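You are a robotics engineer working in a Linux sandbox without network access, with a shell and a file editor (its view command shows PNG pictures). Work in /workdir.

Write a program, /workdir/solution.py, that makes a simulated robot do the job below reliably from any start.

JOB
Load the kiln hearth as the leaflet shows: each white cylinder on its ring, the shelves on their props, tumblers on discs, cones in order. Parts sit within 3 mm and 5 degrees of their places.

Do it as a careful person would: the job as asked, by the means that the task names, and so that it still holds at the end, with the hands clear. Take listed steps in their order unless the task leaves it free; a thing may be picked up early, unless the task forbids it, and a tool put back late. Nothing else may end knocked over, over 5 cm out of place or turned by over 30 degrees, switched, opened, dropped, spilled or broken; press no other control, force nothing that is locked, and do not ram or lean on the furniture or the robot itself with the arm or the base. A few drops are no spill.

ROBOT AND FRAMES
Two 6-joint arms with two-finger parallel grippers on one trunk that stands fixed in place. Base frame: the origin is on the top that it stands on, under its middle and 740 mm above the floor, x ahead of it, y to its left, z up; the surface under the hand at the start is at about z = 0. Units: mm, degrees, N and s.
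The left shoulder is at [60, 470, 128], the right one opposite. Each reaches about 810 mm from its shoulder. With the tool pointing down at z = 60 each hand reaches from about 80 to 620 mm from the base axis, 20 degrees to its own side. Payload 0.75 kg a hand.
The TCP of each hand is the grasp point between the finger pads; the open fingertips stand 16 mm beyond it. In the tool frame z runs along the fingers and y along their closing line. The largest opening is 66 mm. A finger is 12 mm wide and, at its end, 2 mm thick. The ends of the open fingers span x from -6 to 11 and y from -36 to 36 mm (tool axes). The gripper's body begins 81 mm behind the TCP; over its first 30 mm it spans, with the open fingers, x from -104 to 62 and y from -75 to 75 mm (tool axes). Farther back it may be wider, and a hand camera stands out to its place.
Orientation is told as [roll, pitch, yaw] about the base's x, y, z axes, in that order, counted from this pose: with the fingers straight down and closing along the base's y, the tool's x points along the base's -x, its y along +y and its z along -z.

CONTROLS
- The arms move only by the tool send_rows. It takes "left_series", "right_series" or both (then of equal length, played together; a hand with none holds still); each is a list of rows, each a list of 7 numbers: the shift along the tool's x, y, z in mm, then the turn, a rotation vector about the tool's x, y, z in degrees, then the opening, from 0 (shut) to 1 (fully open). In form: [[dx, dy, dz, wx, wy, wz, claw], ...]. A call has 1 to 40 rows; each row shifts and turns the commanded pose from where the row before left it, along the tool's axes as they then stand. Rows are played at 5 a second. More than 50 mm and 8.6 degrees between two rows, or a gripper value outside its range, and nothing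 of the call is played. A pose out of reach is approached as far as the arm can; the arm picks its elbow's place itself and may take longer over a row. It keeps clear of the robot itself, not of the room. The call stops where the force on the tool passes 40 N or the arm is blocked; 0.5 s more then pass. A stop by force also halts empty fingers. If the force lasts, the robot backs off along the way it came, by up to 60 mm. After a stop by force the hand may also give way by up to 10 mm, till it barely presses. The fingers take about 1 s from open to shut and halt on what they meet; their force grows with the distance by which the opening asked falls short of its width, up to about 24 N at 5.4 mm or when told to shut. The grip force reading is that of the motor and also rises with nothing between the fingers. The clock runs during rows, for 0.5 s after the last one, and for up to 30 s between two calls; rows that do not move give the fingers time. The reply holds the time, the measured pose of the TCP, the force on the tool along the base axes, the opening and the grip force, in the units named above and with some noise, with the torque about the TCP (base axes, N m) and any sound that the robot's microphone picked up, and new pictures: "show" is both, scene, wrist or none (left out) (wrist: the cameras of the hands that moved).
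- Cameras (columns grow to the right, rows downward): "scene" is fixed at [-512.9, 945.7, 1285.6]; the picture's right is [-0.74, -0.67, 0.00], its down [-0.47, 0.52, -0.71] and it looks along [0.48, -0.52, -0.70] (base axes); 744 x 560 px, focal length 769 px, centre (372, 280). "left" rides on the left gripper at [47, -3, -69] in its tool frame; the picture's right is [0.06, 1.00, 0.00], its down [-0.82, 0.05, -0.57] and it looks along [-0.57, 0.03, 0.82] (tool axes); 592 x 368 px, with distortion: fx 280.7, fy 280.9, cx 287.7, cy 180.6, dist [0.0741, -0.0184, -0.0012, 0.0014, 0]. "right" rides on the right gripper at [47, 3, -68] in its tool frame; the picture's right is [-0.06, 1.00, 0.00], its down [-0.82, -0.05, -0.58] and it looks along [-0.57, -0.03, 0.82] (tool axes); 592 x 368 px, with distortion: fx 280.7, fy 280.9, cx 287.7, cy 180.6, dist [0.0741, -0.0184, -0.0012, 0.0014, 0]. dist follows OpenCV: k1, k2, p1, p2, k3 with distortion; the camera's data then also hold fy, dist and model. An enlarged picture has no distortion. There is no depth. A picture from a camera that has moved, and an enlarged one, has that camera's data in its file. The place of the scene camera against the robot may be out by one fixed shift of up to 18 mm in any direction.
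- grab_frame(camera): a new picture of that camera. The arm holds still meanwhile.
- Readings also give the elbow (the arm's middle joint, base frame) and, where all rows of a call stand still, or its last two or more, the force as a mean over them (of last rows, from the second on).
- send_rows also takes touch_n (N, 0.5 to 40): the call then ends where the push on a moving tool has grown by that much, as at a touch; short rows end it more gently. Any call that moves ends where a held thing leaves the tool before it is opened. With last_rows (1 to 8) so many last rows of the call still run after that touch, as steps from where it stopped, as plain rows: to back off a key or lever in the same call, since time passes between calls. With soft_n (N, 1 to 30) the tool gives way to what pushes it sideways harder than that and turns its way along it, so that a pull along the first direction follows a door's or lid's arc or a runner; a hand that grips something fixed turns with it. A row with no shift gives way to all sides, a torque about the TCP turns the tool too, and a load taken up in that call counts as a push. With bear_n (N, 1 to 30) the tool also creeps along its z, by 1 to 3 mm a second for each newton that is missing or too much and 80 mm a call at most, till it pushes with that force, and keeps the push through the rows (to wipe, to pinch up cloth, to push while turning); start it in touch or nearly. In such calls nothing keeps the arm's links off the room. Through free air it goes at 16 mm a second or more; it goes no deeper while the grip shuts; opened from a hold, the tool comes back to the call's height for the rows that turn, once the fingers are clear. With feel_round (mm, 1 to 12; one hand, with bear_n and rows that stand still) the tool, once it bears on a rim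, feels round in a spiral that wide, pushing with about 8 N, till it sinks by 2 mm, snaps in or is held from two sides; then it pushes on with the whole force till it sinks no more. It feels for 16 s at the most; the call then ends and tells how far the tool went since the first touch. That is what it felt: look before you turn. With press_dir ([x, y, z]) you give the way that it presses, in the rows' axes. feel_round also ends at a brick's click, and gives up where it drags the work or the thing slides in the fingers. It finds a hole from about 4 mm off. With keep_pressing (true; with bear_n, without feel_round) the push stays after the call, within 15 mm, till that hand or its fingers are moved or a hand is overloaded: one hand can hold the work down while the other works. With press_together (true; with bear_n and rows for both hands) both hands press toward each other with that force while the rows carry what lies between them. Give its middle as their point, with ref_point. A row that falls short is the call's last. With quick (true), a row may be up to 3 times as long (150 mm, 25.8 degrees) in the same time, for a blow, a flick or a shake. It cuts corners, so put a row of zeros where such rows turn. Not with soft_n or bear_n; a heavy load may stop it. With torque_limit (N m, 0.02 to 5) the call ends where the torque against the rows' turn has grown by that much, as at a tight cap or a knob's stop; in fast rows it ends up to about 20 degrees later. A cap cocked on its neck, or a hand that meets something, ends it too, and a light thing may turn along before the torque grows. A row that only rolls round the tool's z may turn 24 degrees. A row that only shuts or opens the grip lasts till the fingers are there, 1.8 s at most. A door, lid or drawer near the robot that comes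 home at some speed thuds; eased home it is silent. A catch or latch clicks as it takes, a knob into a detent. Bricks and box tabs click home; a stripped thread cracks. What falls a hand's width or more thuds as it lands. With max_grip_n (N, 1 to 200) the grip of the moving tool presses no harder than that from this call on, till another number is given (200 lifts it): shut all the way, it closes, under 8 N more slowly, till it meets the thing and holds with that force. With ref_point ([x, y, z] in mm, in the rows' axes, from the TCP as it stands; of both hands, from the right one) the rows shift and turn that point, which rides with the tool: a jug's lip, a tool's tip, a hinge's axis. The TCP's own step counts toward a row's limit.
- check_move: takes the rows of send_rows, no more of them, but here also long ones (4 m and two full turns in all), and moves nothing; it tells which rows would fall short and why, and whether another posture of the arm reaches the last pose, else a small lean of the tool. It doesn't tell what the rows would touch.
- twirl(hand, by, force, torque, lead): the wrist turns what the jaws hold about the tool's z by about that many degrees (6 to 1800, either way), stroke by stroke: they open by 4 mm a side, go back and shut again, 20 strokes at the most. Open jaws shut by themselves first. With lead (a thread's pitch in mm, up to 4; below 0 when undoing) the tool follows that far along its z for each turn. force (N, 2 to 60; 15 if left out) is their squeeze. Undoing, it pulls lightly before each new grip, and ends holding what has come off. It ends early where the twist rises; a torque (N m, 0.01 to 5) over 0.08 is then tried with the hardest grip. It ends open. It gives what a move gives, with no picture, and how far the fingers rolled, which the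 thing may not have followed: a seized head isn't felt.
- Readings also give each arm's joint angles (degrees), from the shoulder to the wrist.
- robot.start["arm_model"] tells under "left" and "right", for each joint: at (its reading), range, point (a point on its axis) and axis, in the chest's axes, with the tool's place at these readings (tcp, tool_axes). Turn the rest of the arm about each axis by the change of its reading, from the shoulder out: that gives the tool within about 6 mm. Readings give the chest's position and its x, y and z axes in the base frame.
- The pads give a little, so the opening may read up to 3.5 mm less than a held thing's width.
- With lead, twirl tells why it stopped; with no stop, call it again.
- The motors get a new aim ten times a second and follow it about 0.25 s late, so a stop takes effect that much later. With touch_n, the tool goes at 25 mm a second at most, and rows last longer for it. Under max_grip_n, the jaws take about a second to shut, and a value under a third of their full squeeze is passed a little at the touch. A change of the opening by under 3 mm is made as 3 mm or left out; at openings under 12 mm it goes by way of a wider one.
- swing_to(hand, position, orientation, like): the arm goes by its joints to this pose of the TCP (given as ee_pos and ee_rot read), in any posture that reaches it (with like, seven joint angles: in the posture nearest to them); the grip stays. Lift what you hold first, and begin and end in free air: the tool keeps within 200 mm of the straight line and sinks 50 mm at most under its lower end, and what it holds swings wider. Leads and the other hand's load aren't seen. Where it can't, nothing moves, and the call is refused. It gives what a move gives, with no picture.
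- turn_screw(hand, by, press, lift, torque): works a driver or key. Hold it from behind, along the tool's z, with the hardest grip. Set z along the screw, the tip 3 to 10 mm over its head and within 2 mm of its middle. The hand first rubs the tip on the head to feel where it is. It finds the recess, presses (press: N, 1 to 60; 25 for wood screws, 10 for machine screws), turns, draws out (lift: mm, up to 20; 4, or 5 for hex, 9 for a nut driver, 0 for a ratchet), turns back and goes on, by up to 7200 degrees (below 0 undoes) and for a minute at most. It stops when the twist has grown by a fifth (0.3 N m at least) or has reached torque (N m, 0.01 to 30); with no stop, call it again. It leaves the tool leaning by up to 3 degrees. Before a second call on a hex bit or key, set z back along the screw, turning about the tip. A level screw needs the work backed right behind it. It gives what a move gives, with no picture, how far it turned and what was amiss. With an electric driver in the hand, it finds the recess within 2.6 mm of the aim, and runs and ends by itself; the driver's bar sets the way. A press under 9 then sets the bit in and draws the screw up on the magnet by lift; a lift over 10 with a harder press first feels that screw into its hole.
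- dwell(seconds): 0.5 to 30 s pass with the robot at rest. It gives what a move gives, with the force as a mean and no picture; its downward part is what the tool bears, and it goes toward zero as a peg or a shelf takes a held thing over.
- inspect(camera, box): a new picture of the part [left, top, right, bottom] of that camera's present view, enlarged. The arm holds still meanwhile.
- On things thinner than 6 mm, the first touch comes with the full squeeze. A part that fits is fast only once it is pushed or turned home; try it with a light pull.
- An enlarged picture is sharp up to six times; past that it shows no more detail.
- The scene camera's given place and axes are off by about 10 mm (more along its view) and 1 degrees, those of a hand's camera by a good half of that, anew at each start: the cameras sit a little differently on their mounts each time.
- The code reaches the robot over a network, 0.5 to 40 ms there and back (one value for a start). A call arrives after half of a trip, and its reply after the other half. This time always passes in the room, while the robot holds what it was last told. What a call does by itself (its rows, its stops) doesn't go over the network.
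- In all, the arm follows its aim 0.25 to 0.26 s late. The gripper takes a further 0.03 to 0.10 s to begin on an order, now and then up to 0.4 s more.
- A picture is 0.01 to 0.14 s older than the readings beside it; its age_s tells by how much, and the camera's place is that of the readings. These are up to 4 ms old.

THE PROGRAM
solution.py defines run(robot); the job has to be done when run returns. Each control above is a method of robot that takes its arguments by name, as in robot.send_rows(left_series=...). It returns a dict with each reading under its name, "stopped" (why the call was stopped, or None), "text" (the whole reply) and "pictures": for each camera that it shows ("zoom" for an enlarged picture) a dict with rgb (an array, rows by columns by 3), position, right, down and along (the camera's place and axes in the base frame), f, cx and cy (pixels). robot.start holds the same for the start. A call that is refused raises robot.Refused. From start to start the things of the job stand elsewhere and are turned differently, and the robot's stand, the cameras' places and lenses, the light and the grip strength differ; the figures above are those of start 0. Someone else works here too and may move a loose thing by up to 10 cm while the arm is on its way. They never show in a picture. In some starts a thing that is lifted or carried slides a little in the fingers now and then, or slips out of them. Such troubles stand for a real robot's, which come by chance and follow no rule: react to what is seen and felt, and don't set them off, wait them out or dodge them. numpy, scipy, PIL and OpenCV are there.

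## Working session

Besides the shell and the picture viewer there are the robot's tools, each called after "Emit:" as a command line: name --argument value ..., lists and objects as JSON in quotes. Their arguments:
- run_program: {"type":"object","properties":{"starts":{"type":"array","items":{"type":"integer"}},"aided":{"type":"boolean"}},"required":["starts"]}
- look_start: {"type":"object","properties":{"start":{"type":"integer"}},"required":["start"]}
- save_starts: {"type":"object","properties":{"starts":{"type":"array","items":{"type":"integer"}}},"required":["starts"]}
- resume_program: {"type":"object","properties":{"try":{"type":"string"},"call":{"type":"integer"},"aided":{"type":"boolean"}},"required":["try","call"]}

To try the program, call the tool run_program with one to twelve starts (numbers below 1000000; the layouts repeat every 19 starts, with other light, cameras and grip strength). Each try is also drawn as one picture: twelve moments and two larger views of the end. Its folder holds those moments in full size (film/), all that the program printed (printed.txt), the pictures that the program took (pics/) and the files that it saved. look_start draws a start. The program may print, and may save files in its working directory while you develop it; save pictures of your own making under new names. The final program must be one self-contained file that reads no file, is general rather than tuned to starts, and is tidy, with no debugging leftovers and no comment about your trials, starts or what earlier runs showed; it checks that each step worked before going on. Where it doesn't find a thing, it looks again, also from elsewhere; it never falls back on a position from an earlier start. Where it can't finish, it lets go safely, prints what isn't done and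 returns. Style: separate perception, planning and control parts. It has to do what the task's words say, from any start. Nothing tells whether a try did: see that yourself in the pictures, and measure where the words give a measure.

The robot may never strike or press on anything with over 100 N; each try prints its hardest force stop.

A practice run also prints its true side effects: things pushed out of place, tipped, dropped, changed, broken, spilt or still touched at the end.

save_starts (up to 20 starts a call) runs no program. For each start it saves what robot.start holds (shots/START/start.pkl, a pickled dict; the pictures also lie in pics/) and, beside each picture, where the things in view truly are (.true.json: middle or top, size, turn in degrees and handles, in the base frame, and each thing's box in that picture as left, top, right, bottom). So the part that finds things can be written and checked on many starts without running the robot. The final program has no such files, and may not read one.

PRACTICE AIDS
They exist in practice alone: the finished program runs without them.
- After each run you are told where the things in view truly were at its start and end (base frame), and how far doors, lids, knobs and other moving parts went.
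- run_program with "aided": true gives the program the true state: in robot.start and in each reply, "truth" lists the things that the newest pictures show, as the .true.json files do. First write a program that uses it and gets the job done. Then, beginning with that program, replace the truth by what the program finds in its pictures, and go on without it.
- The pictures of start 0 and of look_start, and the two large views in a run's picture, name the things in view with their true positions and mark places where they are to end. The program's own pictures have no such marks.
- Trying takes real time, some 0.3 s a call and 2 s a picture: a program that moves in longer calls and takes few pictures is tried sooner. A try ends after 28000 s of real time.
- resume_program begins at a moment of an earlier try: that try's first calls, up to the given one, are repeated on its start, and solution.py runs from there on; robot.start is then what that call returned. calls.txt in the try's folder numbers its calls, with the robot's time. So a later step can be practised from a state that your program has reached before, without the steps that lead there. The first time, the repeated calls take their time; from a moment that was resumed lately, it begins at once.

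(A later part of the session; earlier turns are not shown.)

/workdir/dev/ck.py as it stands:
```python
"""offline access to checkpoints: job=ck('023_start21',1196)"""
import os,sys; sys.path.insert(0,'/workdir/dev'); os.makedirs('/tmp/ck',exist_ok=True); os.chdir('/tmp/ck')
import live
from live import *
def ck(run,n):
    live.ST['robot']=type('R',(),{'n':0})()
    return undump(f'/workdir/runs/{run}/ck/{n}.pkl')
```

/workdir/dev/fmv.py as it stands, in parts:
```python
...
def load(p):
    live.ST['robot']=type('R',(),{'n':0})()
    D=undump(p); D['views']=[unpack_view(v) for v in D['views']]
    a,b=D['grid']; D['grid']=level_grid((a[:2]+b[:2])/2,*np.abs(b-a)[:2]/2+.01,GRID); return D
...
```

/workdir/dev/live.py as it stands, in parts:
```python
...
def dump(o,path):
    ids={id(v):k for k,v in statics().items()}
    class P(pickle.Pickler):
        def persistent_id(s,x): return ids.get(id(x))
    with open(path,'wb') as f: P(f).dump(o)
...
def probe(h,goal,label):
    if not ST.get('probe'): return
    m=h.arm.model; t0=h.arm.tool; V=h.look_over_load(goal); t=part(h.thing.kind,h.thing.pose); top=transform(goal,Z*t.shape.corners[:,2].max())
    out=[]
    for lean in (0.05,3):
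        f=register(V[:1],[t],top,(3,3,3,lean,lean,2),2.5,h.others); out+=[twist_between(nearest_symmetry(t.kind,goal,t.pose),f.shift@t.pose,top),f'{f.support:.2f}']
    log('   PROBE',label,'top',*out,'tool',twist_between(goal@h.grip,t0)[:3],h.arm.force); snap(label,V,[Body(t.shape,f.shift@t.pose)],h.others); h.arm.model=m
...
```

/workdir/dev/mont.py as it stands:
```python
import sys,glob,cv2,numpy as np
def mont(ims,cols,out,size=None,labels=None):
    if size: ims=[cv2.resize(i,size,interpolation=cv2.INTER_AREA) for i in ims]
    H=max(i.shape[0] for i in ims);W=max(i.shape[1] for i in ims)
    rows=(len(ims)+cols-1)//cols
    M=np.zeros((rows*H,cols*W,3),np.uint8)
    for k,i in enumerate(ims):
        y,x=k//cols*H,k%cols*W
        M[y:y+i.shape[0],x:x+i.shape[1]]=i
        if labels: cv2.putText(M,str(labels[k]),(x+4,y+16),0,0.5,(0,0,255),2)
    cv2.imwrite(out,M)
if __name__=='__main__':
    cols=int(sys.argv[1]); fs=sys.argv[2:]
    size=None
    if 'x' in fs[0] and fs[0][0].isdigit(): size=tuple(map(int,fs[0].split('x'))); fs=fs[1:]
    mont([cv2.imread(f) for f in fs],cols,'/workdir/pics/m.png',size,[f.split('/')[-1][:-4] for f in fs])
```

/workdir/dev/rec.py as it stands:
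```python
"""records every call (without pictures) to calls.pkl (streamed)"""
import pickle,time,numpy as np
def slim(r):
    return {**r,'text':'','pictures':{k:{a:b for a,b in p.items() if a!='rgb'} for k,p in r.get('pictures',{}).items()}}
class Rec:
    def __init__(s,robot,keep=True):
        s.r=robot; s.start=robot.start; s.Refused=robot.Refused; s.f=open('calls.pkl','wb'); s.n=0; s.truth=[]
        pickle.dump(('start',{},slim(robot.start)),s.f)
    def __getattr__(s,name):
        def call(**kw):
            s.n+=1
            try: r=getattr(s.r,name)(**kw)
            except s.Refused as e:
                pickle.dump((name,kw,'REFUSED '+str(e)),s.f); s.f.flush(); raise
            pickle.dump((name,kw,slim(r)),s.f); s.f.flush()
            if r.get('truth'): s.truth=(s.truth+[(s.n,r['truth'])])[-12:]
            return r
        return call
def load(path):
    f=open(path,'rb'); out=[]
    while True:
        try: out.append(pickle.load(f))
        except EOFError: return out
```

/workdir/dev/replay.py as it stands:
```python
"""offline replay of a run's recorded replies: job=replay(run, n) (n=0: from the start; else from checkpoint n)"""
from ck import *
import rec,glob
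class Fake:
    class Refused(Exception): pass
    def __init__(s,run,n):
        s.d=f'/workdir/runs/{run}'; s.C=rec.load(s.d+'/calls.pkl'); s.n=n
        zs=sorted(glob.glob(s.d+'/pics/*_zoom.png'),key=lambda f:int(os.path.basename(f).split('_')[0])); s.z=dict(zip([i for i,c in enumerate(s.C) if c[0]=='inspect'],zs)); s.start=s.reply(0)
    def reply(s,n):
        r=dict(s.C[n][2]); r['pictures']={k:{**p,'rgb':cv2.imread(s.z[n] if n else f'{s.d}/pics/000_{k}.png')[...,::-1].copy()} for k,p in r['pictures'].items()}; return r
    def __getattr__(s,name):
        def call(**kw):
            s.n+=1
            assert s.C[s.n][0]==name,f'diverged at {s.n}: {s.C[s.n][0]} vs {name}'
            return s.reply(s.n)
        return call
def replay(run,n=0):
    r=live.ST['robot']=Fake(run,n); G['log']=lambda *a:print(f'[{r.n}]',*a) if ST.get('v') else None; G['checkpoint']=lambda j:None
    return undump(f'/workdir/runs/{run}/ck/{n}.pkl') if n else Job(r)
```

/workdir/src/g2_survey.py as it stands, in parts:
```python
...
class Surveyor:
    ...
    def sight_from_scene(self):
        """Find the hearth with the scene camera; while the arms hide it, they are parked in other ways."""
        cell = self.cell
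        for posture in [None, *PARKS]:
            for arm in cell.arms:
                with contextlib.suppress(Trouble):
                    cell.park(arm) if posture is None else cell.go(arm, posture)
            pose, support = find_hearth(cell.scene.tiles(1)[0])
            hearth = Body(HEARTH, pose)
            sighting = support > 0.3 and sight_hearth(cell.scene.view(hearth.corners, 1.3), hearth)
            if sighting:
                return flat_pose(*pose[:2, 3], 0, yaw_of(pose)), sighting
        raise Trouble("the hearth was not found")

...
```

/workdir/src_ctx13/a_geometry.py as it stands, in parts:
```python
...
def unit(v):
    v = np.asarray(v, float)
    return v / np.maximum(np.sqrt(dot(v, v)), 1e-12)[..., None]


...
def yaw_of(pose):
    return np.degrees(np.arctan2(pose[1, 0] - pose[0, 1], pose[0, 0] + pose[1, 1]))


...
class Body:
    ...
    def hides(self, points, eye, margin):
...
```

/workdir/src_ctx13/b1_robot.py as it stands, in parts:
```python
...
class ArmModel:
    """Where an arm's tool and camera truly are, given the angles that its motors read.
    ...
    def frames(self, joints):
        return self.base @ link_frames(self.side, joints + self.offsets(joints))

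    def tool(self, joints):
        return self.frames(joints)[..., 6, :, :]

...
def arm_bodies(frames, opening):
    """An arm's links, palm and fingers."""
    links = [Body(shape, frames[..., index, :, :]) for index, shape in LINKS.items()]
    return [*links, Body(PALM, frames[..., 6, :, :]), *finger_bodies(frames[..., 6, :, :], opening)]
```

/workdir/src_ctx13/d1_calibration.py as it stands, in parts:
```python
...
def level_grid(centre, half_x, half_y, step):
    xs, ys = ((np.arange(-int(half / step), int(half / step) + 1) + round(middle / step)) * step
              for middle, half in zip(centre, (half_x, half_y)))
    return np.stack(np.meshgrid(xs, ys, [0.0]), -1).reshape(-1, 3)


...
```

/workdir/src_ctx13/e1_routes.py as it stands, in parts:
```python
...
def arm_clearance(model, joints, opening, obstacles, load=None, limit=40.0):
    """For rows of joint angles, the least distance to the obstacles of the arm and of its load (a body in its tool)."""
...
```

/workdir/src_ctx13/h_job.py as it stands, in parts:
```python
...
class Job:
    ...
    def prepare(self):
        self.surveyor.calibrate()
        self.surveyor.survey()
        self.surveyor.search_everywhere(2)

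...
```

```bash
cd /workdir; python - <<'EOF'
import cv2,numpy as np
d='runs/038_start211/pics/'
ims=[cv2.imread(d+f'{n:03d}_zoom.png') for n in (6,7,26,27)]
cv2.imwrite('pics/m.png',np.vstack([np.hstack(ims[:2]),np.hstack(ims[2:])]))
EOF
cat > dev/g2.py <<'EOF'
from replay import *
ST['v']=1
job=replay('038_start211',0); G['snap']=lambda *a:None; G['trace']=lambda *a:None
fh=G['find_hearth']; reg=G['register']
def f(*a):
    r=fh(*a); print('find_hearth',r[0][:3,3],yaw_of(r[0]),r[1]); return r
G['find_hearth']=f
def r2(*a,**k):
    r=reg(*a,**k); print('   reg',(r.shift@a[1][0].pose)[:3,3],yaw_of(r.shift@a[1][0].pose),f'{r.support:.2f} {r.evidence:.0f}'); return r
G['register']=r2
try: job.prepare()
except Exception as e: print(e)
EOF
cd dev; python g2.py | head -80
```

```text
   reg [ 206.93 -173.83   -2.61] 1.569552523336545 0.21 156
   reg [ 292.83 -171.7     7.95] 15.680419179599308 0.15 108
   reg [320.33  68.37  -7.91] -2.8771531639655823 0.54 180
   reg [ 224.53 -174.51   -3.38] -2.57926326091323 0.28 207
   reg [ 221.64 -235.81   -8.34] 6.244546092051983 0.18 137
   reg [ 210.21 -182.29   -9.65] 0.8546900658013423 0.21 159
find_hearth [320.33  68.37  -7.91] -2.8771531639655823 0.49005616144415354
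   reg [275.28 148.38  63.65] -2.5551833820858527 0.38 134
   reg [ 469.89  138.06 -194.44] -4.245506519014748 0.13 80
   reg [275.26 148.42  63.7 ] -2.538282263993613 0.37 131
   reg [304.9  105.54  22.34] -0.5471692049194181 0.33 116
   reg [275.2  148.53  63.79] -2.5449441895277047 0.38 133
   reg [264.19 164.84  81.49] -2.679904237641997 0.31 113
   reg [274.29 150.9   65.44] -2.6740272121939674 0.41 146
   reg [298.57 110.86  28.83] -4.194927125310948 0.32 118
   reg [274.28 150.91  65.46] -2.6713458454009076 0.42 147
   reg [ 205.31 -167.62    2.59] 2.4301930238668334 0.22 164
   reg [ 219.83 -157.23   10.66] -2.0645188527364895 0.28 209
   reg [ 308.73 -168.67   -0.81] 19.494123933739623 0.15 104
   reg [ 220.97 -185.37  -12.45] 6.714152417740911 0.23 172
   reg [ 223.03 -232.99   -8.55] 4.3310738780705345 0.17 129
   reg [ 294.34 -175.04    5.62] 15.82020977294478 0.14 101
find_hearth [ 219.83 -157.23   10.66] -2.0645188527364895 0.2829225705226988
   reg [ 207.59 -172.98   -2.08] 0.8687320079957378 0.21 159
   reg [ 223.23 -171.37   -0.97] -2.6698653943612567 0.29 209
   reg [ 293.35 -172.45    7.97] 15.617670440828707 0.14 98
   reg [ 209.61 -178.04   -6.31] 0.7694980127129543 0.21 160
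   reg [ 221.71 -242.94  -10.26] 6.039226482669058 0.21 152
   reg [ 225.34 -176.93   -5.58] -2.7660090278806093 0.29 209
find_hearth [ 223.23 -171.37   -0.97] -2.6698653943612567 0.28674169808966493
   reg [ 293.47 -173.11    7.68] 15.25367634065238 0.14 106
   reg [ 208.6  -175.54   -3.84] 1.0490583256401245 0.22 161
   reg [ 220.92 -232.13   -5.9 ] 6.257460802020652 0.18 137
   reg [ 222.17 -165.75    3.74] -2.306796248188103 0.28 211
   reg [ 221.11 -184.83  -11.92] 6.852577295993593 0.23 170
   reg [ 242.06 -175.46   -4.29] 3.6751436311072685 0.23 174
find_hearth [ 222.17 -165.75    3.74] -2.306796248188103 0.283296434956418
   reg [ 227.27 -168.34    1.5 ] -2.057162503515383 0.28 203
   reg [ 218.28 -180.72   -8.59] 6.392670664546775 0.22 160
   reg [ 295.56 -176.32    5.61] 15.200288130314739 0.14 96
   reg [ 208.03 -180.23   -8.01] -0.6485679963461928 0.21 152
   reg [ 301.84 -174.83    1.34] 13.67869470278184 0.13 82
   reg [ 219.17 -225.81   -2.08] -1.8551467711645147 0.21 153
find_hearth [ 227.27 -168.34    1.5 ] -2.057162503515383 0.2834661023315295
   reg [ 222.46 -168.63    1.4 ] -2.510823870501411 0.28 208
   reg [ 221.39 -236.06   -7.9 ] 6.937785572038707 0.18 133
   reg [ 207.54 -179.12   -6.94] 0.12487866536650205 0.21 157
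   reg [ 292.8  -171.65    7.91] 15.706405410874078 0.15 110
   reg [315.08  81.44   4.69] 0.0396658349444484 0.56 177
   reg [ 211.3  -185.47  -12.38] 0.5471368040859043 0.21 156
find_hearth [315.08  81.44   4.69] 0.0396658349444484 0.5001069994611859
   reg [283.72 379.09 136.  ] -0.37998199858068044 0.13 78
   reg [307.09 101.4   17.93] -1.0367406463730027 0.38 131
   reg [302.42 259.24  56.26] -2.259549226989685 0.10 62
   reg [273.05 152.86  67.32] -2.721000738427324 0.45 154
   reg [273.08 152.82  67.28] -2.7214644052393178 0.45 153
   reg [259.04 174.12  89.78] -2.4422451165420505 0.34 118
   reg [273.05 152.87  67.32] -2.7229543065886386 0.45 153
   reg [300.19 108.23  26.38] -4.224596451200459 0.35 126
   reg [273.06 152.85  67.3 ] -2.722612527200409 0.45 153
   reg [ 208.63 -177.93   -6.18] 0.7538818901245093 0.21 160
   reg [ 293.44 -172.26    8.47] 15.29160479861141 0.15 108
   reg [ 223.76 -171.35   -0.9 ] -2.4160349744508522 0.29 218
   reg [323.3   65.51 -10.52] -2.2299293699862064 0.51 167
   reg [325.19  62.57 -13.33] -2.1986277171861968 0.51 172
   reg [ 220.72 -229.84   -4.27] 6.859396599014566 0.18 132
find_hearth [325.19  62.57 -13.33] -2.1986277171861968 0.44061298726888126
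   reg [308.93  98.05  14.84] -0.9913694297993417 0.36 126
   reg [ 503.03  109.76 -233.2 ] 3.7731917013658736 0.23 130
   reg [308.96  97.99  14.78] -0.9922425947556336 0.36 126
   reg [326.71 220.98   9.79] -2.60804066870406 0.08 52
   reg [ 501.65  112.71 -231.27] 3.470510247671029 0.23 128
   reg [ 483.56  138.5  -209.  ] 3.4642230565868815 0.11 61
   reg [ 512.94   85.66 -249.36] 3.1726817546578885 0.16 92
   reg [ 459.89  160.64 -184.93] 1.7307350157858827 0.10 54
   reg [ 461.29  181.47 -147.3 ] 2.861004704301546 0.12 69
   reg [ 223.04 -231.39   -7.3 ] 6.452342082154765 0.18 133
   reg [ 221.43 -186.85  -14.19] 6.498433515173297 0.20 143
   reg [ 294.54 -173.01    8.37] 15.165265869974453 0.15 109
   reg [322.07  66.59  -9.55] -2.5817911066860453 0.57 152
```

View /workdir/pics/m.png

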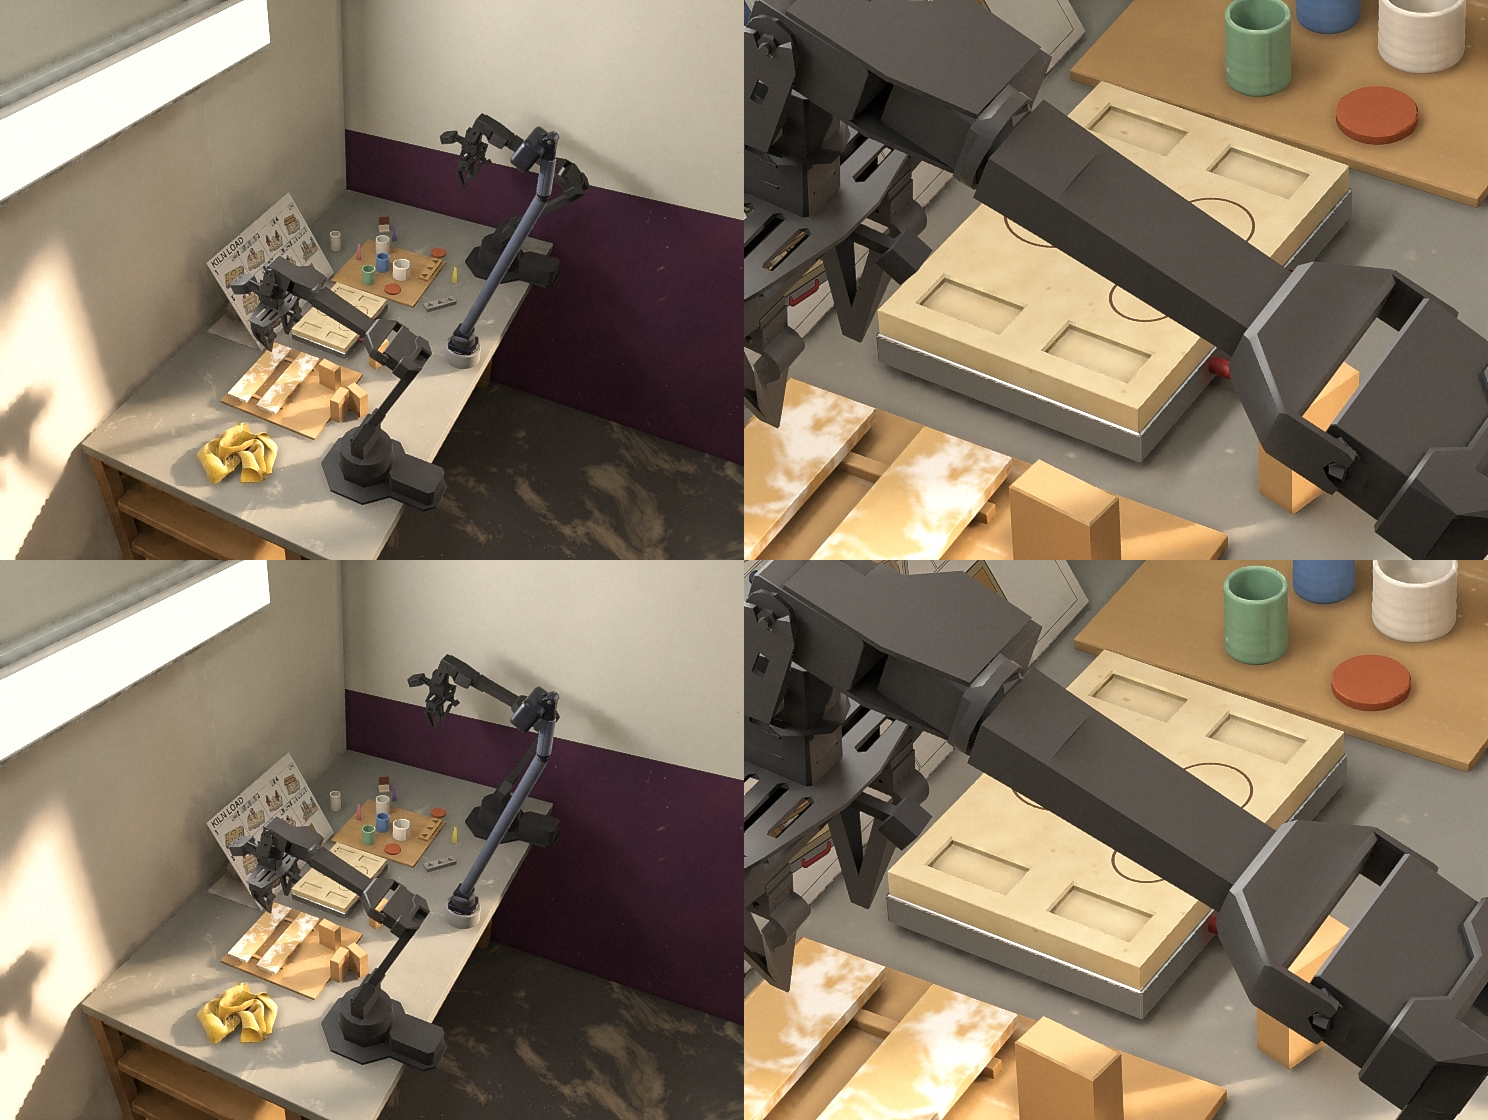

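```bash
cd /workdir; cat src/e1_routes.py; python - <<'EOF'
import cv2,numpy as np
d='runs/038_start211/pics/'
ims=[cv2.imread(d+f'{n:03d}_zoom.png')[130:500,60:600] for n in (10,14,18,22,30,35)]
cv2.imwrite('pics/m.png',np.vstack([np.hstack(ims[:3]),np.hstack(ims[3:])]))
EOF
```

```text
# ======================================================================================================
# Planning: clearances, routes and viewpoints
# ======================================================================================================

def clearance(shape, poses, obstacles, limit=40.0):
    """For each pose of the shape, its least distance to the obstacles, up to the limit."""
    least = np.full(len(poses), float(limit))
    for solid in shape.solids:
        centres = transform_each(poses, solid.centre[None])[:, 0]
        for body in obstacles:
            frame = inverse(body.pose)
            for other in body.shape.solids:
                near = other.distance(transform(frame, centres)) - solid.radius < least
                if near.any():
                    points = transform_each(frame @ poses[near], solid.surface)
                    least[near] = np.minimum(least[near], other.distance(points).min(1))
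    return least


def arm_clearance(model, joints, opening, obstacles, load=None, limit=40.0):
    """For rows of joint angles, the least distance to the obstacles of the arm and of its load (a body in its tool)."""
    frames = model.frames(joints)
    moving = arm_bodies(frames, opening)
    if load is not None:
        moving.append(Body(load.shape, frames[:, 6] @ load.pose))
    upper_arm, rest = moving[0], moving[1:]
    gaps = [clearance(upper_arm.shape, upper_arm.pose, [body for body in obstacles if body not in STAND], limit)]
    gaps += [clearance(body.shape, body.pose, obstacles, limit) for body in rest]
    gaps += [clearance(body.shape, body.pose, GUARDS, limit) + 10 for body in rest[3:]]
    return np.min(gaps, axis=0).clip(max=limit)


def paced(side, path, stride):
    """A path of joint angles cut into rows of about the stride (mm), shorter ones at its start and end."""
    fine = np.vstack([np.linspace(a, b, int(np.abs(b - a).max() / 2) + 2) for a, b in zip(path, path[1:])])
    tools = link_frames(side, fine)[:, 6]
    shift = np.linalg.norm(np.diff(tools[:, :3, 3], axis=0), axis=1)
    swing = np.linalg.norm(np.diff(tools[:, :3, :3], axis=0), axis=(1, 2)) * np.degrees(0.5 ** 0.5)
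    done = np.concatenate([[0], np.cumsum(np.maximum(shift, 5.5 * swing) + 1e-6)])
    count = int(done[-1] / stride + min(2.0, done[-1] / 6)) + 1
    strides = np.minimum(np.minimum(np.arange(1, count + 1) / 2.5, np.arange(count, 0, -1) / 3), 1)
    marks = np.cumsum(strides) / strides.sum() * done[-1]
    return np.column_stack([np.interp(marks, done, column) for column in fine.T])


def raised(joints, angle):
    """The posture with the arm swung up at its shoulder and the tool pointing much as before."""
    change = angle * np.array([0, -1, 0, 0, np.cos(np.radians(joints[3])), 0])
    return np.clip(joints + change, np.minimum(USABLE_JOINTS[0], joints), np.maximum(USABLE_JOINTS[1], joints))


def upright(joints):
    """The posture with the elbow over the shoulder and the hand held high, free to swing round."""
    return np.array([joints[0], -10, 75, 0, 110, joints[5]])


def plan_route(model, start, goal, opening, obstacles, load=None, margin=28.0):
    """Joint angles that lead to the goal, as low as keeps the margin; None if there is no such route."""
    angles = sorted(itertools.product((0, 7, 15, 26, 40), repeat=2), key=lambda pair: sum(pair) + max(pair))
    routes = [np.array([start, raised(start, up), raised(goal, down), goal]) for up, down in angles]
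    routes += [np.array([start, raised(start, up), upright(start), upright(goal), raised(goal, down), goal])
               for up, down in angles[:9]]
    for wanted in (margin, 0.5 * margin):
        for corners in routes:
            path = np.vstack([start, paced(model.side, corners, 22.0)])
            gaps = arm_clearance(model, path, opening, obstacles, load, wanted + 1)
            gone = np.concatenate([[0], np.cumsum(np.linalg.norm(np.diff(model.tool(path)[:, :3, 3], axis=0), axis=1))])
            needed = np.minimum(np.minimum(gaps[0] + 0.08 * gone, gaps[-1] + 0.08 * (gone[-1] - gone)) - 2, wanted)
            if np.all(gaps >= needed):
                return corners[1:]
    return None


def travel(start, goals):
    """How long the way from one posture to others is, in degrees of the large joints."""
    return np.linalg.norm((goals - start) * [1, 1, 0.8, 0.5, 0.5, 0.35], axis=-1)


def viewpoints(model, target, distances, slants):
    """The postures in which the hand's camera is aimed at the target; slants count from the vertical."""
    cameras = []
    for slant, bearing, spin in itertools.product(slants, range(0, 360, 30), range(0, 360, 30)):
        rotation = turn(Z * bearing) @ turn(Y * (180 + slant)) @ turn(Z * spin)
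        cameras += [make_pose(rotation, target - distance * rotation[:, 2]) for distance in distances]
    joints = model.joints(np.array(cameras) @ inverse(model.mount))
    return joints[(joint_room(joints) > 6) & (np.abs(joints[:, 3]) < 80)]


def watching_postures(model, start, thing, other_eye, obstacles):
    """Postures, the best first, from which a hand's camera sees a part freely and crosswise to another eye."""
    postures = viewpoints(model, thing.position, (270, 350), (40, 55, 70))
    eyes, which = np.unique(model.camera(postures)[:, :3, 3].round(-1), axis=0, return_inverse=True)
    points = transform(thing.pose, thing.shape.samples[::3, :3]) + thing.shape.bounds[1] / 3 * Z
    unseen = np.array([np.any([body.hides(points, eye, 2.0) for body in obstacles], axis=0).mean() for eye in eyes])
    along_other = unit(eyes - thing.position) @ unit(other_eye - thing.position)
    costs = (4 * unseen + along_other ** 2)[which.ravel()] + travel(start, postures) / 300
    postures = postures[np.argsort(costs)[:min(60, (unseen[which] < 0.6).sum())]]
    return postures[arm_clearance(model, postures, WIDEST, obstacles, limit=55) >= 55]


def hidden(model, posture, points, eye):
    """Which of the points an arm in a posture hides from an eye."""
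    return np.any([body.hides(points, eye, 5.0) for body in arm_bodies(model.frames(posture), WIDEST)], axis=0)


def parking_posture(model, obstacles, eye, watched):
    """The folded posture that hides the least of some sets of points from an eye."""
    shares = np.array([sum(hidden(model, posture, points, eye).mean() for points in watched) for posture in PARKS])
    risks = np.maximum(40 - arm_clearance(model, PARKS, WIDEST, obstacles), 0)
    return PARKS[(400 * shares + 3 * risks + np.arange(len(PARKS))).argmin()]


def calibration_postures(model, target, start, obstacles, count, random):
    """Postures that together tell the most about the arm's errors, in an order that keeps the way short."""
    joints = viewpoints(model, target, (270, 340, 430, 540), (8, 25, 40, 55))
    joints = joints[random.permutation(len(joints))[:500]]
    joints = joints[arm_clearance(model, joints, WIDEST, obstacles) >= 40]
    cameras = model.camera(joints)
    weights = 300 / np.linalg.norm(cameras[:, :3, 3] - target, axis=1)[:, None, None] / np.repeat([0.3, 0.12], 3)
    effects = []
    for errors in model.errors + 0.01 * np.diag(ArmModel.SPREAD):
        change = ArmModel(model.side, model.given_mount, errors).camera(joints) @ np.linalg.inv(cameras)
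        shifts = transform_each(change, target[None])[:, 0] - target
        effects.append(100 * np.hstack([shifts, turn_vector(change[:, :3, :3])]))
    effects = np.stack(effects, 1) * weights
    gains, known, chosen = effects @ np.swapaxes(effects, 1, 2), np.eye(len(ArmModel.SPREAD)), []
    for _ in range(min(count, len(joints))):
        best = np.linalg.slogdet(known + gains)[1].argmax()
        known, gains[best] = known + gains[best], 0
        chosen.append(joints[best])
    ordered = [start]
    while chosen:
        ordered.append(chosen.pop(travel(ordered[-1], np.array(chosen)).argmin()))
    return ordered[1:]
```

View /workdir/pics/m.png

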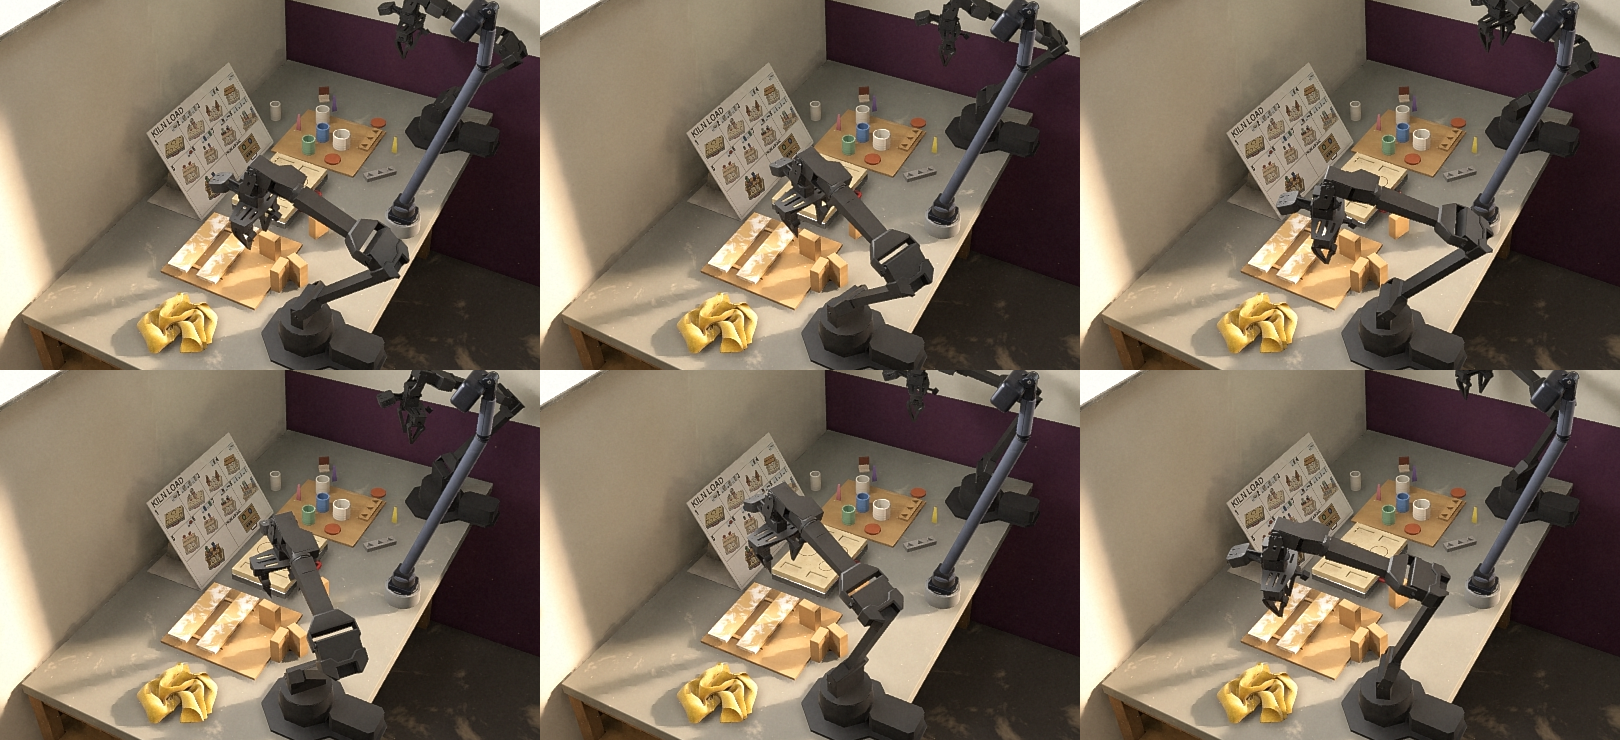

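```bash
cd /workdir; sed -n 14,62p src/b1_robot.py; grep -n "PARKS" src/*.py; cd dev; python - <<'EOF'
import json,glob,numpy as np
np.set_printoptions(precision=0,suppress=True,linewidth=150)
E={}
for f in glob.glob('/workdir/runs/*/pics/000_scene.json')+glob.glob('/workdir/shots/*/pics/*scene.json'):
    try:
        j=json.load(open(f)); s=int(f.split('/')[3].split('start')[-1]); E[s]=np.array(j['position'])
    except Exception as e: pass
A=np.array(list(E.values())); print(len(A),A.min(0),A.max(0),A.std(0))
for s in sorted(E,key=lambda s:(s%19,s)):
    if s%19 in (0,2,5): print(s%19,s,E[s])
EOF
```

```text
JOINT_AXES = (2, 1, 1, 0, 1, 0)
FLANGE = make_pose(turn(Y * 90), X * 95)
USABLE_JOINTS = np.array([[-58, -85, 26, -115, 14, -165], [75.5, 64, 165, 115, 118, 165]], float)
CAMERA_PLACE = np.array([47.0, -2.8, -68.5])   # the left hand's camera in its tool's frame, as drawn
PARKS = np.array([[waist, lean, bend, 0, 105, 0] for lean, bend in ((-45, 115), (-25, 95))
                  for waist in (0, 20, -20, 40)], float)


def shoulder(side):
    return np.array([60.0, 470.0 * side, 128.0])


def axis_turns(axis, angles):
    """Poses that turn about a coordinate axis."""
    i, j = (axis + 1) % 3, (axis + 2) % 3
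    poses = np.tile(np.eye(4), (*np.shape(angles), 1, 1))
    poses[..., i, i] = poses[..., j, j] = np.cos(np.radians(angles))
    poses[..., j, i] = np.sin(np.radians(angles))
    poses[..., i, j] = -poses[..., j, i]
    return poses


def joint_signs(side):
    return np.array([-side, 1, 1, -side, 1, -side])


def link_frames(side, joints):
    """The poses of the six links and of the tool, for one or many rows of joint angles."""
    angles = joints * joint_signs(side) - [0, 0, 90, 0, 0, 0]
    frames = [make_pose(position=shoulder(side))]
    for index, (axis, step) in enumerate(zip(JOINT_AXES, JOINT_STEPS)):
        link = axis_turns(axis, angles[..., index])
        link[..., :3, 3] = step
        frames.append(frames[-1] @ link)
    return np.stack([*frames[1:], frames[-1] @ FLANGE], axis=-3)


def solve_joints(side, tools):
    """The joint angles, elbow up and wrist bent down, for one or many tool poses; NaN where out of reach."""
    x, y, z = np.moveaxis(tools[..., :3, 3] - WRIST * tools[..., :3, 2] - shoulder(side), -1, 0)
    cosine = (x * x + y * y + z * z - UPPER_ARM ** 2 - FOREARM ** 2) / (2 * UPPER_ARM * FOREARM)
    bend = np.arccos(np.where(np.abs(cosine) < 1, cosine, np.nan))
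    lean = np.arctan2(np.hypot(x, y), z) - np.arctan2(FOREARM * np.sin(bend), UPPER_ARM + FOREARM * cosine)
    waist, lean, bend = np.degrees([np.arctan2(y, x), lean, bend])
    forearm = axis_turns(2, waist) @ axis_turns(1, lean + bend - 90)
    wrist = np.swapaxes(forearm[..., :3, :3], -1, -2) @ tools[..., :3, :3] @ FLANGE[:3, :3].T
    twist, pitch, roll = np.degrees([np.arctan2(wrist[..., 1, 0], -wrist[..., 2, 0]),
                                     np.arccos(np.clip(wrist[..., 0, 0], -1, 1)),
                                     np.arctan2(wrist[..., 0, 1], wrist[..., 0, 2])])
src/b1_robot.py:18:PARKS = np.array([[waist, lean, bend, 0, 105, 0] for lean, bend in ((-45, 115), (-25, 95))
src/e1_routes.py:110:    shares = np.array([sum(hidden(model, posture, points, eye).mean() for points in watched) for posture in PARKS])
src/e1_routes.py:111:    risks = np.maximum(40 - arm_clearance(model, PARKS, WIDEST, obstacles), 0)
src/e1_routes.py:112:    return PARKS[(400 * shares + 3 * risks + np.arange(len(PARKS))).argmin()]
src/g1_cell.py:46:        if travel(self.partner(arm).joints, PARKS).min() > 8:
src/g2_survey.py:20:        for posture in [None, *PARKS]:
75 [-851. -638.  535.] [  60. 1770. 1553.] [208. 586. 226.]
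0 0 [-513.  946. 1286.]
0 57 [-141.  764. 1094.]
0 133 [ -88. -114. 1403.]
2 2 [-522.  762. 1437.]
2 21 [  60. -108. 1100.]
2 40 [-347.  974. 1387.]
2 154 [-364.  885. 1448.]
2 211 [-514. 1540. 1484.]
5 5 [  37.  236. 1078.]
5 24 [-415.  924. 1460.]
5 43 [ -74. -432.  871.]
5 62 [-430.  878. 1480.]
5 81 [-352.  923. 1497.]
5 100 [-226.  967. 1529.]
```

```bash
cd /workdir/dev; ls /workdir/shots | tr '\n' ' '; cat > g3.py <<'EOF'
from lib import *
import json
E={}
for f in glob.glob('/workdir/runs/*/pics/000_scene.json'):
    j=json.load(open(f)); s=int(f.split('/')[3].split('start')[-1]); E[s]=np.array(j['position'])
for f in glob.glob('/workdir/shots/*/start.pkl'):
    E[int(f.split('/')[3])]=np.array(pickle.load(open(f,'rb'))['pictures']['scene']['position'])
if __name__=='__main__':
    print(len(E))
    for s in sorted(E,key=lambda s:np.degrees(np.arctan2(E[s][1],340-E[s][0]))):
        d=E[s]-[340,0,0]; print(s,E[s].round(),f'az {np.degrees(np.arctan2(d[1],-d[0])):.0f} el {np.degrees(np.arcsin(unit(d)[2])):.0f}',end=' | ')
EOF
python g3.py
```

```text
0 1 10 11 12 13 14 15 16 17 18 2 3 4 5 6 7 8 9 75
63 [  17. -526.  920.] az -58 el 56 | 9 [ -27. -580.  947.] az -58 el 54 | 80 [ -93. -638.  938.] az -56 el 51 | 68 [-172. -613.  942.] az -50 el 50 | 15 [-128. -529.  894.] az -49 el 52 | 10 [ -70. -428.  986.] az -46 el 59 | 43 [ -74. -432.  871.] az -46 el 56 | 67 [-138. -433.  960.] az -42 el 56 | 86 [-151. -374.  987.] az -37 el 58 | 50 [ -38. -258. 1108.] az -34 el 68 | 105 [-300. -431.  852.] az -34 el 48 | 124 [-204. -348.  974.] az -33 el 56 | 21 [  60. -108. 1100.] az -21 el 75 | 88 [-114. -145. 1106.] az -18 el 67 | 133 [ -88. -114. 1403.] az -15 el 72 | 31 [  34.  -55. 1161.] az -10 el 75 | 16 [ -65.   -6. 1436.] az -1 el 74 | 156 [  42.   39. 1127.] az 7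 el 75 | 61 [ -71.   87. 1454.] az 12 el 74 | 72 [-145.  143. 1452.] az 16 el 71 | 6 [ -66.  185. 1395.] az 24 el 72 | 134 [-361.  445.  739.] az 32 el 42 | 70 [-193.  377.  831.] az 35 el 52 | 7 [-104.  326.  993.] az 36 el 61 | 74 [-501.  653. 1508.] az 38 el 55 | 5 [  37.  236. 1078.] az 38 el 70 | 64 [-400.  596. 1109.] az 39 el 49 | 79 [-818.  935. 1006.] az 39 el 34 | 1 [-475.  708. 1547.] az 41 el 55 | 2 [-522.  762. 1437.] az 41 el 51 | 18 [-851. 1063. 1098.] az 42 el 35 | 11 [-507.  781. 1413.] az 43 el 51 | 75 [-807. 1083. 1127.] az 43 el 36 | 93 [-400.  703. 1532.] az 44 el 56 | 39 [-462.  778. 1100.] az 44 el 45 | 213 [-240.  588.  535.] az 45 el 33 | 13 [-498.  872. 1317.] az 46 el 47 | 161 [-456.  847. 1340.] az 47 el 49 | 136 [-163.  538. 1262.] az 47 el 60 | 77 [-143.  532.  996.] az 48 el 54 | 14 [-367.  780. 1524.] az 48 el 55 | 0 [-513.  946. 1286.] az 48 el 45 | 3 [-159.  567. 1245.] az 49 el 59 | 62 [-430.  878. 1480.] az 49 el 52 | 69 [-554. 1023. 1355.] az 49 el 45 | 107 [-443.  902.  911.] az 49 el 37 | 159 [-97. 509. 986.] az 49 el 56 | 66 [-394.  872. 1358.] az 50 el 50 | 24 [-415.  924. 1460.] az 51 el 51 | 94 [-523. 1057. 1393.] az 51 el 46 | 96 [ -80.  524. 1029.] az 51 el 57 | 154 [-364.  885. 1448.] az 51 el 52 | 8 [-391.  932. 1394.] az 52 el 50 | 215 [-214.  707. 1082.] az 52 el 50 | 160 [-401.  958. 1367.] az 52 el 48 | 60 [-168.  665. 1171.] az 53 el 54 | 81 [-352.  923. 1497.] az 53 el 52 | 150 [-372.  988. 1324.] az 54 el 47 | 12 [-258.  835. 1116.] az 54 el 47 | 92 [-127.  658. 1207.] az 55 el 56 | 216 [-489. 1169. 1258.] az 55 el 41 | 40 [-347.  974. 1387.] az 55 el 49 | 71 [-117.  721. 1159.] az 58 el 54 | 57 [-141.  764. 1094.] az 58 el 50 | 210 [-342. 1090. 1286.] az 58 el 45 | 17 [-371. 1205. 1060.] az 59 el 37 | 100 [-226.  967.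 1529.] az 60 el 54 | 58 [-517. 1478. 1553.] az 60 el 42 | 147 [-541. 1557. 1450.] az 60 el 39 | 35 [-267. 1093. 1334.] az 61 el 47 | 211 [-514. 1540. 1484.] az 61 el 40 | 113 [-605. 1770. 1347.] az 62 el 34 | 4 [ -58.  761. 1111.] az 62 el 52 | 65 [-210. 1058. 1382.] az 63 el 49 | 91 [-255. 1301. 1234.] az 65 el 41 | 
```

Emit:
save_starts --starts '[300,301,302,303,304,305,306,307,308,309,310,311,312,313,314,315,316,317,318,319]'

```text
shots/300: start.pkl, pics/000_scene.true.json, pics/000_right.true.json, pics/000_left.true.json
shots/301: start.pkl, pics/000_scene.true.json, pics/000_right.true.json, pics/000_left.true.json
shots/302: start.pkl, pics/000_scene.true.json, pics/000_right.true.json, pics/000_left.true.json
shots/303: start.pkl, pics/000_scene.true.json, pics/000_right.true.json, pics/000_left.true.json
shots/304: start.pkl, pics/000_scene.true.json, pics/000_right.true.json, pics/000_left.true.json
shots/305: start.pkl, pics/000_scene.true.json, pics/000_right.true.json, pics/000_left.true.json
shots/306: start.pkl, pics/000_scene.true.json, pics/000_right.true.json, pics/000_left.true.json
shots/307: start.pkl, pics/000_scene.true.json, pics/000_right.true.json, pics/000_left.true.json
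shots/308: start.pkl, pics/000_scene.true.json, pics/000_right.true.json, pics/000_left.true.json
shots/309: start.pkl, pics/000_scene.true.json, pics/000_right.true.json, pics/000_left.true.json
shots/310: start.pkl, pics/000_scene.true.json, pics/000_right.true.json, pics/000_left.true.json
shots/311: start.pkl, pics/000_scene.true.json, pics/000_right.true.json, pics/000_left.true.json
shots/312: start.pkl, pics/000_scene.true.json, pics/000_right.true.json, pics/000_left.true.json
shots/313: start.pkl, pics/000_scene.true.json, pics/000_right.true.json, pics/000_left.true.json
shots/314: start.pkl, pics/000_scene.true.json, pics/000_right.true.json, pics/000_left.true.json
shots/315: start.pkl, pics/000_scene.true.json, pics/000_right.true.json, pics/000_left.true.json
shots/316: start.pkl, pics/000_scene.true.json, pics/000_right.true.json, pics/000_left.true.json
shots/317: start.pkl, pics/000_scene.true.json, pics/000_right.true.json, pics/000_left.true.json
shots/318: start.pkl, pics/000_scene.true.json, pics/000_right.true.json, pics/000_left.true.json
shots/319: start.pkl, pics/000_scene.true.json, pics/000_right.true.json, pics/000_left.true.json
```

Emit:
save_starts --starts '[320,321,322,323,324,325,326,327,328,329,330,331,332,333,334,335,336,337,338,339]'

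```text
shots/320: start.pkl, pics/000_scene.true.json, pics/000_right.true.json, pics/000_left.true.json
shots/321: start.pkl, pics/000_scene.true.json, pics/000_right.true.json, pics/000_left.true.json
shots/322: start.pkl, pics/000_scene.true.json, pics/000_right.true.json, pics/000_left.true.json
shots/323: start.pkl, pics/000_scene.true.json, pics/000_right.true.json, pics/000_left.true.json
shots/324: start.pkl, pics/000_scene.true.json, pics/000_right.true.json, pics/000_left.true.json
shots/325: start.pkl, pics/000_scene.true.json, pics/000_right.true.json, pics/000_left.true.json
shots/326: start.pkl, pics/000_scene.true.json, pics/000_right.true.json, pics/000_left.true.json
shots/327: start.pkl, pics/000_scene.true.json, pics/000_right.true.json, pics/000_left.true.json
shots/328: start.pkl, pics/000_scene.true.json, pics/000_right.true.json, pics/000_left.true.json
shots/329: start.pkl, pics/000_scene.true.json, pics/000_right.true.json, pics/000_left.true.json
shots/330: start.pkl, pics/000_scene.true.json, pics/000_right.true.json, pics/000_left.true.json
shots/331: start.pkl, pics/000_scene.true.json, pics/000_right.true.json, pics/000_left.true.json
shots/332: start.pkl, pics/000_scene.true.json, pics/000_right.true.json, pics/000_left.true.json
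shots/333: start.pkl, pics/000_scene.true.json, pics/000_right.true.json, pics/000_left.true.json
shots/334: start.pkl, pics/000_scene.true.json, pics/000_right.true.json, pics/000_left.true.json
shots/335: start.pkl, pics/000_scene.true.json, pics/000_right.true.json, pics/000_left.true.json
shots/336: start.pkl, pics/000_scene.true.json, pics/000_right.true.json, pics/000_left.true.json
shots/337: start.pkl, pics/000_scene.true.json, pics/000_right.true.json, pics/000_left.true.json
shots/338: start.pkl, pics/000_scene.true.json, pics/000_right.true.json, pics/000_left.true.json
shots/339: start.pkl, pics/000_scene.true.json, pics/000_right.true.json, pics/000_left.true.json
```

Emit:
save_starts --starts '[340,341,342,343,344,345,346,347,348,349,350,351,352,353,354,355,356,357,358,359]'

```text
shots/340: start.pkl, pics/000_scene.true.json, pics/000_right.true.json, pics/000_left.true.json
shots/341: start.pkl, pics/000_scene.true.json, pics/000_right.true.json, pics/000_left.true.json
shots/342: start.pkl, pics/000_scene.true.json, pics/000_right.true.json, pics/000_left.true.json
shots/343: start.pkl, pics/000_scene.true.json, pics/000_right.true.json, pics/000_left.true.json
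shots/344: start.pkl, pics/000_scene.true.json, pics/000_right.true.json, pics/000_left.true.json
shots/345: start.pkl, pics/000_scene.true.json, pics/000_right.true.json, pics/000_left.true.json
shots/346: start.pkl, pics/000_scene.true.json, pics/000_right.true.json, pics/000_left.true.json
shots/347: start.pkl, pics/000_scene.true.json, pics/000_right.true.json, pics/000_left.true.json
shots/348: start.pkl, pics/000_scene.true.json, pics/000_right.true.json, pics/000_left.true.json
shots/349: start.pkl, pics/000_scene.true.json, pics/000_right.true.json, pics/000_left.true.json
shots/350: start.pkl, pics/000_scene.true.json, pics/000_right.true.json, pics/000_left.true.json
shots/351: start.pkl, pics/000_scene.true.json, pics/000_right.true.json, pics/000_left.true.json
shots/352: start.pkl, pics/000_scene.true.json, pics/000_right.true.json, pics/000_left.true.json
shots/353: start.pkl, pics/000_scene.true.json, pics/000_right.true.json, pics/000_left.true.json
shots/354: start.pkl, pics/000_scene.true.json, pics/000_right.true.json, pics/000_left.true.json
shots/355: start.pkl, pics/000_scene.true.json, pics/000_right.true.json, pics/000_left.true.json
shots/356: start.pkl, pics/000_scene.true.json, pics/000_right.true.json, pics/000_left.true.json
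shots/357: start.pkl, pics/000_scene.true.json, pics/000_right.true.json, pics/000_left.true.json
shots/358: start.pkl, pics/000_scene.true.json, pics/000_right.true.json, pics/000_left.true.json
shots/359: start.pkl, pics/000_scene.true.json, pics/000_right.true.json, pics/000_left.true.json
```

```bash
cd /workdir/dev; cat > g4.py <<'EOF'
from g3 import *
H={}
for s in range(19):
    T=json.load(open(f'/workdir/shots/{s}/pics/000_scene.true.json')); T=T if isinstance(T,list) else next(v for v in T.values() if isinstance(v,list))
    h=[t for t in T if t['name']=='kiln hearth']
    if h: H[s]=np.array(h[0].get('centre',h[0].get('middle')))[:2]+[15,0]
print(len(H),np.min(list(H.values()),0),np.max(list(H.values()),0))
cands=np.array([[w,l,b,0,p,0] for w in (-40,-20,0,20,40,60) for l,b in ((-45,115),(-25,95),(-62,150),(-55,140),(-45,150),(-30,150),(-10,75),(10,60),(25,60),(25,80),(10,100),(-10,130),(-10,40),(10,30)) for p in (20,40,70,105)],float)
cands=np.vstack([PARKS,cands]); ok=np.ones(len(cands),bool)
for side in (1,-1):
    m=ArmModel(side,np.eye(4)); ok&=arm_clearance(m,cands,WIDEST,[GROUND,*STAND,UNSURVEYED],limit=60)>=40
ok[:8]=True; cands=cands[ok]; print(len(cands))
S=sorted(E); R=np.zeros((len(S),2,len(cands)))
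for k,side in enumerate((1,-1)):
    m=ArmModel(side,np.eye(4)); B=[arm_bodies(m.frames(c),WIDEST) for c in cands]
    for i,s in enumerate(S):
        if side==-1 and E[s][1]>0: continue
        c=H.get(s%19,[350,0]); P=np.vstack([level_grid(c,100,130,25)+h*Z for h in (40,200)])
        R[i,k]=[np.any([b.hides(P,E[s],5.) for b in bb],axis=0).mean() for bb in B]
pickle.dump((S,cands,R),open('/tmp/parks.pkl','wb'))
cur=R[:,:,:8].min(2).max(1); print('current',np.sort(cur)[::-1][:30]); print([S[i] for i in np.argsort(-cur)[:12]])
best=R[:,:,:8].min(2)
for _ in range(6):
    j=(np.minimum(best[...,None],R)**2).sum((0,1)).argmin(); best=np.minimum(best,R[...,j]); m=ArmModel(1,np.eye(4))
    print(cands[j],m.tool(cands[j])[:3,3],np.sort(best.max(1))[::-1][:14])
EOF
time python g4.py
```

```text
19 [ 295. -113.] [382.  90.]
41
current [0.54 0.53 0.51 0.47 0.43 0.41 0.38 0.37 0.33 0.32 0.23 0.18 0.18 0.17 0.14 0.13 0.13 0.12 0.11 0.11 0.09 0.08 0.07 0.07 0.07 0.05 0.03 0.02 0.02 0.01]
[322, 91, 338, 312, 113, 147, 17, 211, 357, 352, 331, 344]
[60. 10. 30.  0. 20.  0.] [298.61  56.71 742.84] [0.47 0.41 0.39 0.38 0.37 0.35 0.33 0.32 0.25 0.23 0.2  0.18 0.18 0.17]
[20. 10. 30.  0. 20.  0.] [508.44 306.78 742.84] [0.47 0.41 0.39 0.37 0.37 0.35 0.33 0.32 0.25 0.2  0.16 0.12 0.11 0.11]
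[60. 25. 60.  0. 20.  0.] [ 396.6  -113.01  348.92] [0.47 0.41 0.37 0.37 0.37 0.35 0.33 0.32 0.25 0.2  0.16 0.12 0.11 0.11]
[  0. -45. 115.   0. 105.   0.] [189.63 470.   285.93] [0.47 0.41 0.37 0.37 0.37 0.35 0.33 0.32 0.25 0.2  0.16 0.12 0.11 0.11]
[  0. -45. 115.   0. 105.   0.] [189.63 470.   285.93] [0.47 0.41 0.37 0.37 0.37 0.35 0.33 0.32 0.25 0.2  0.16 0.12 0.11 0.11]
[  0. -45. 115.   0. 105.   0.] [189.63 470.   285.93] [0.47 0.41 0.37 0.37 0.37 0.35 0.33 0.32 0.25 0.2  0.16 0.12 0.11 0.11]
real	0m5.720s
user	0m5.601s
sys	0m0.152s
```

```bash
cd /workdir/dev; python - <<'EOF'
from g3 import *
S=[s for s in sorted(E,key=lambda s:E[s][1]) if s>=300]
pick=S[:6]+S[20:23]+S[-7:]
print([(s,E[s].round().tolist()) for s in pick])
mont([cv2.imread(f'/workdir/shots/{s}/pics/000_scene.png') for s in pick],4,'/workdir/pics/m.png',(420,316),pick)
EOF
```

```text
[(351, [-112.0, -615.0, 879.0]), (354, [-10.0, -546.0, 982.0]), (304, [47.0, -542.0, 913.0]), (316, [-96.0, -519.0, 967.0]), (309, [-143.0, -510.0, 1240.0]), (310, [39.0, -506.0, 944.0]), (340, [-275.0, 503.0, 684.0]), (343, [-130.0, 512.0, 1017.0]), (324, [-99.0, 538.0, 1012.0]), (302, [-981.0, 1176.0, 1476.0]), (336, [-720.0, 1336.0, 1486.0]), (313, [-832.0, 1400.0, 1267.0]), (338, [-241.0, 1402.0, 1106.0]), (355, [-779.0, 1412.0, 1339.0]), (312, [-471.0, 1596.0, 1437.0]), (322, [-528.0, 1702.0, 1493.0])]
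```

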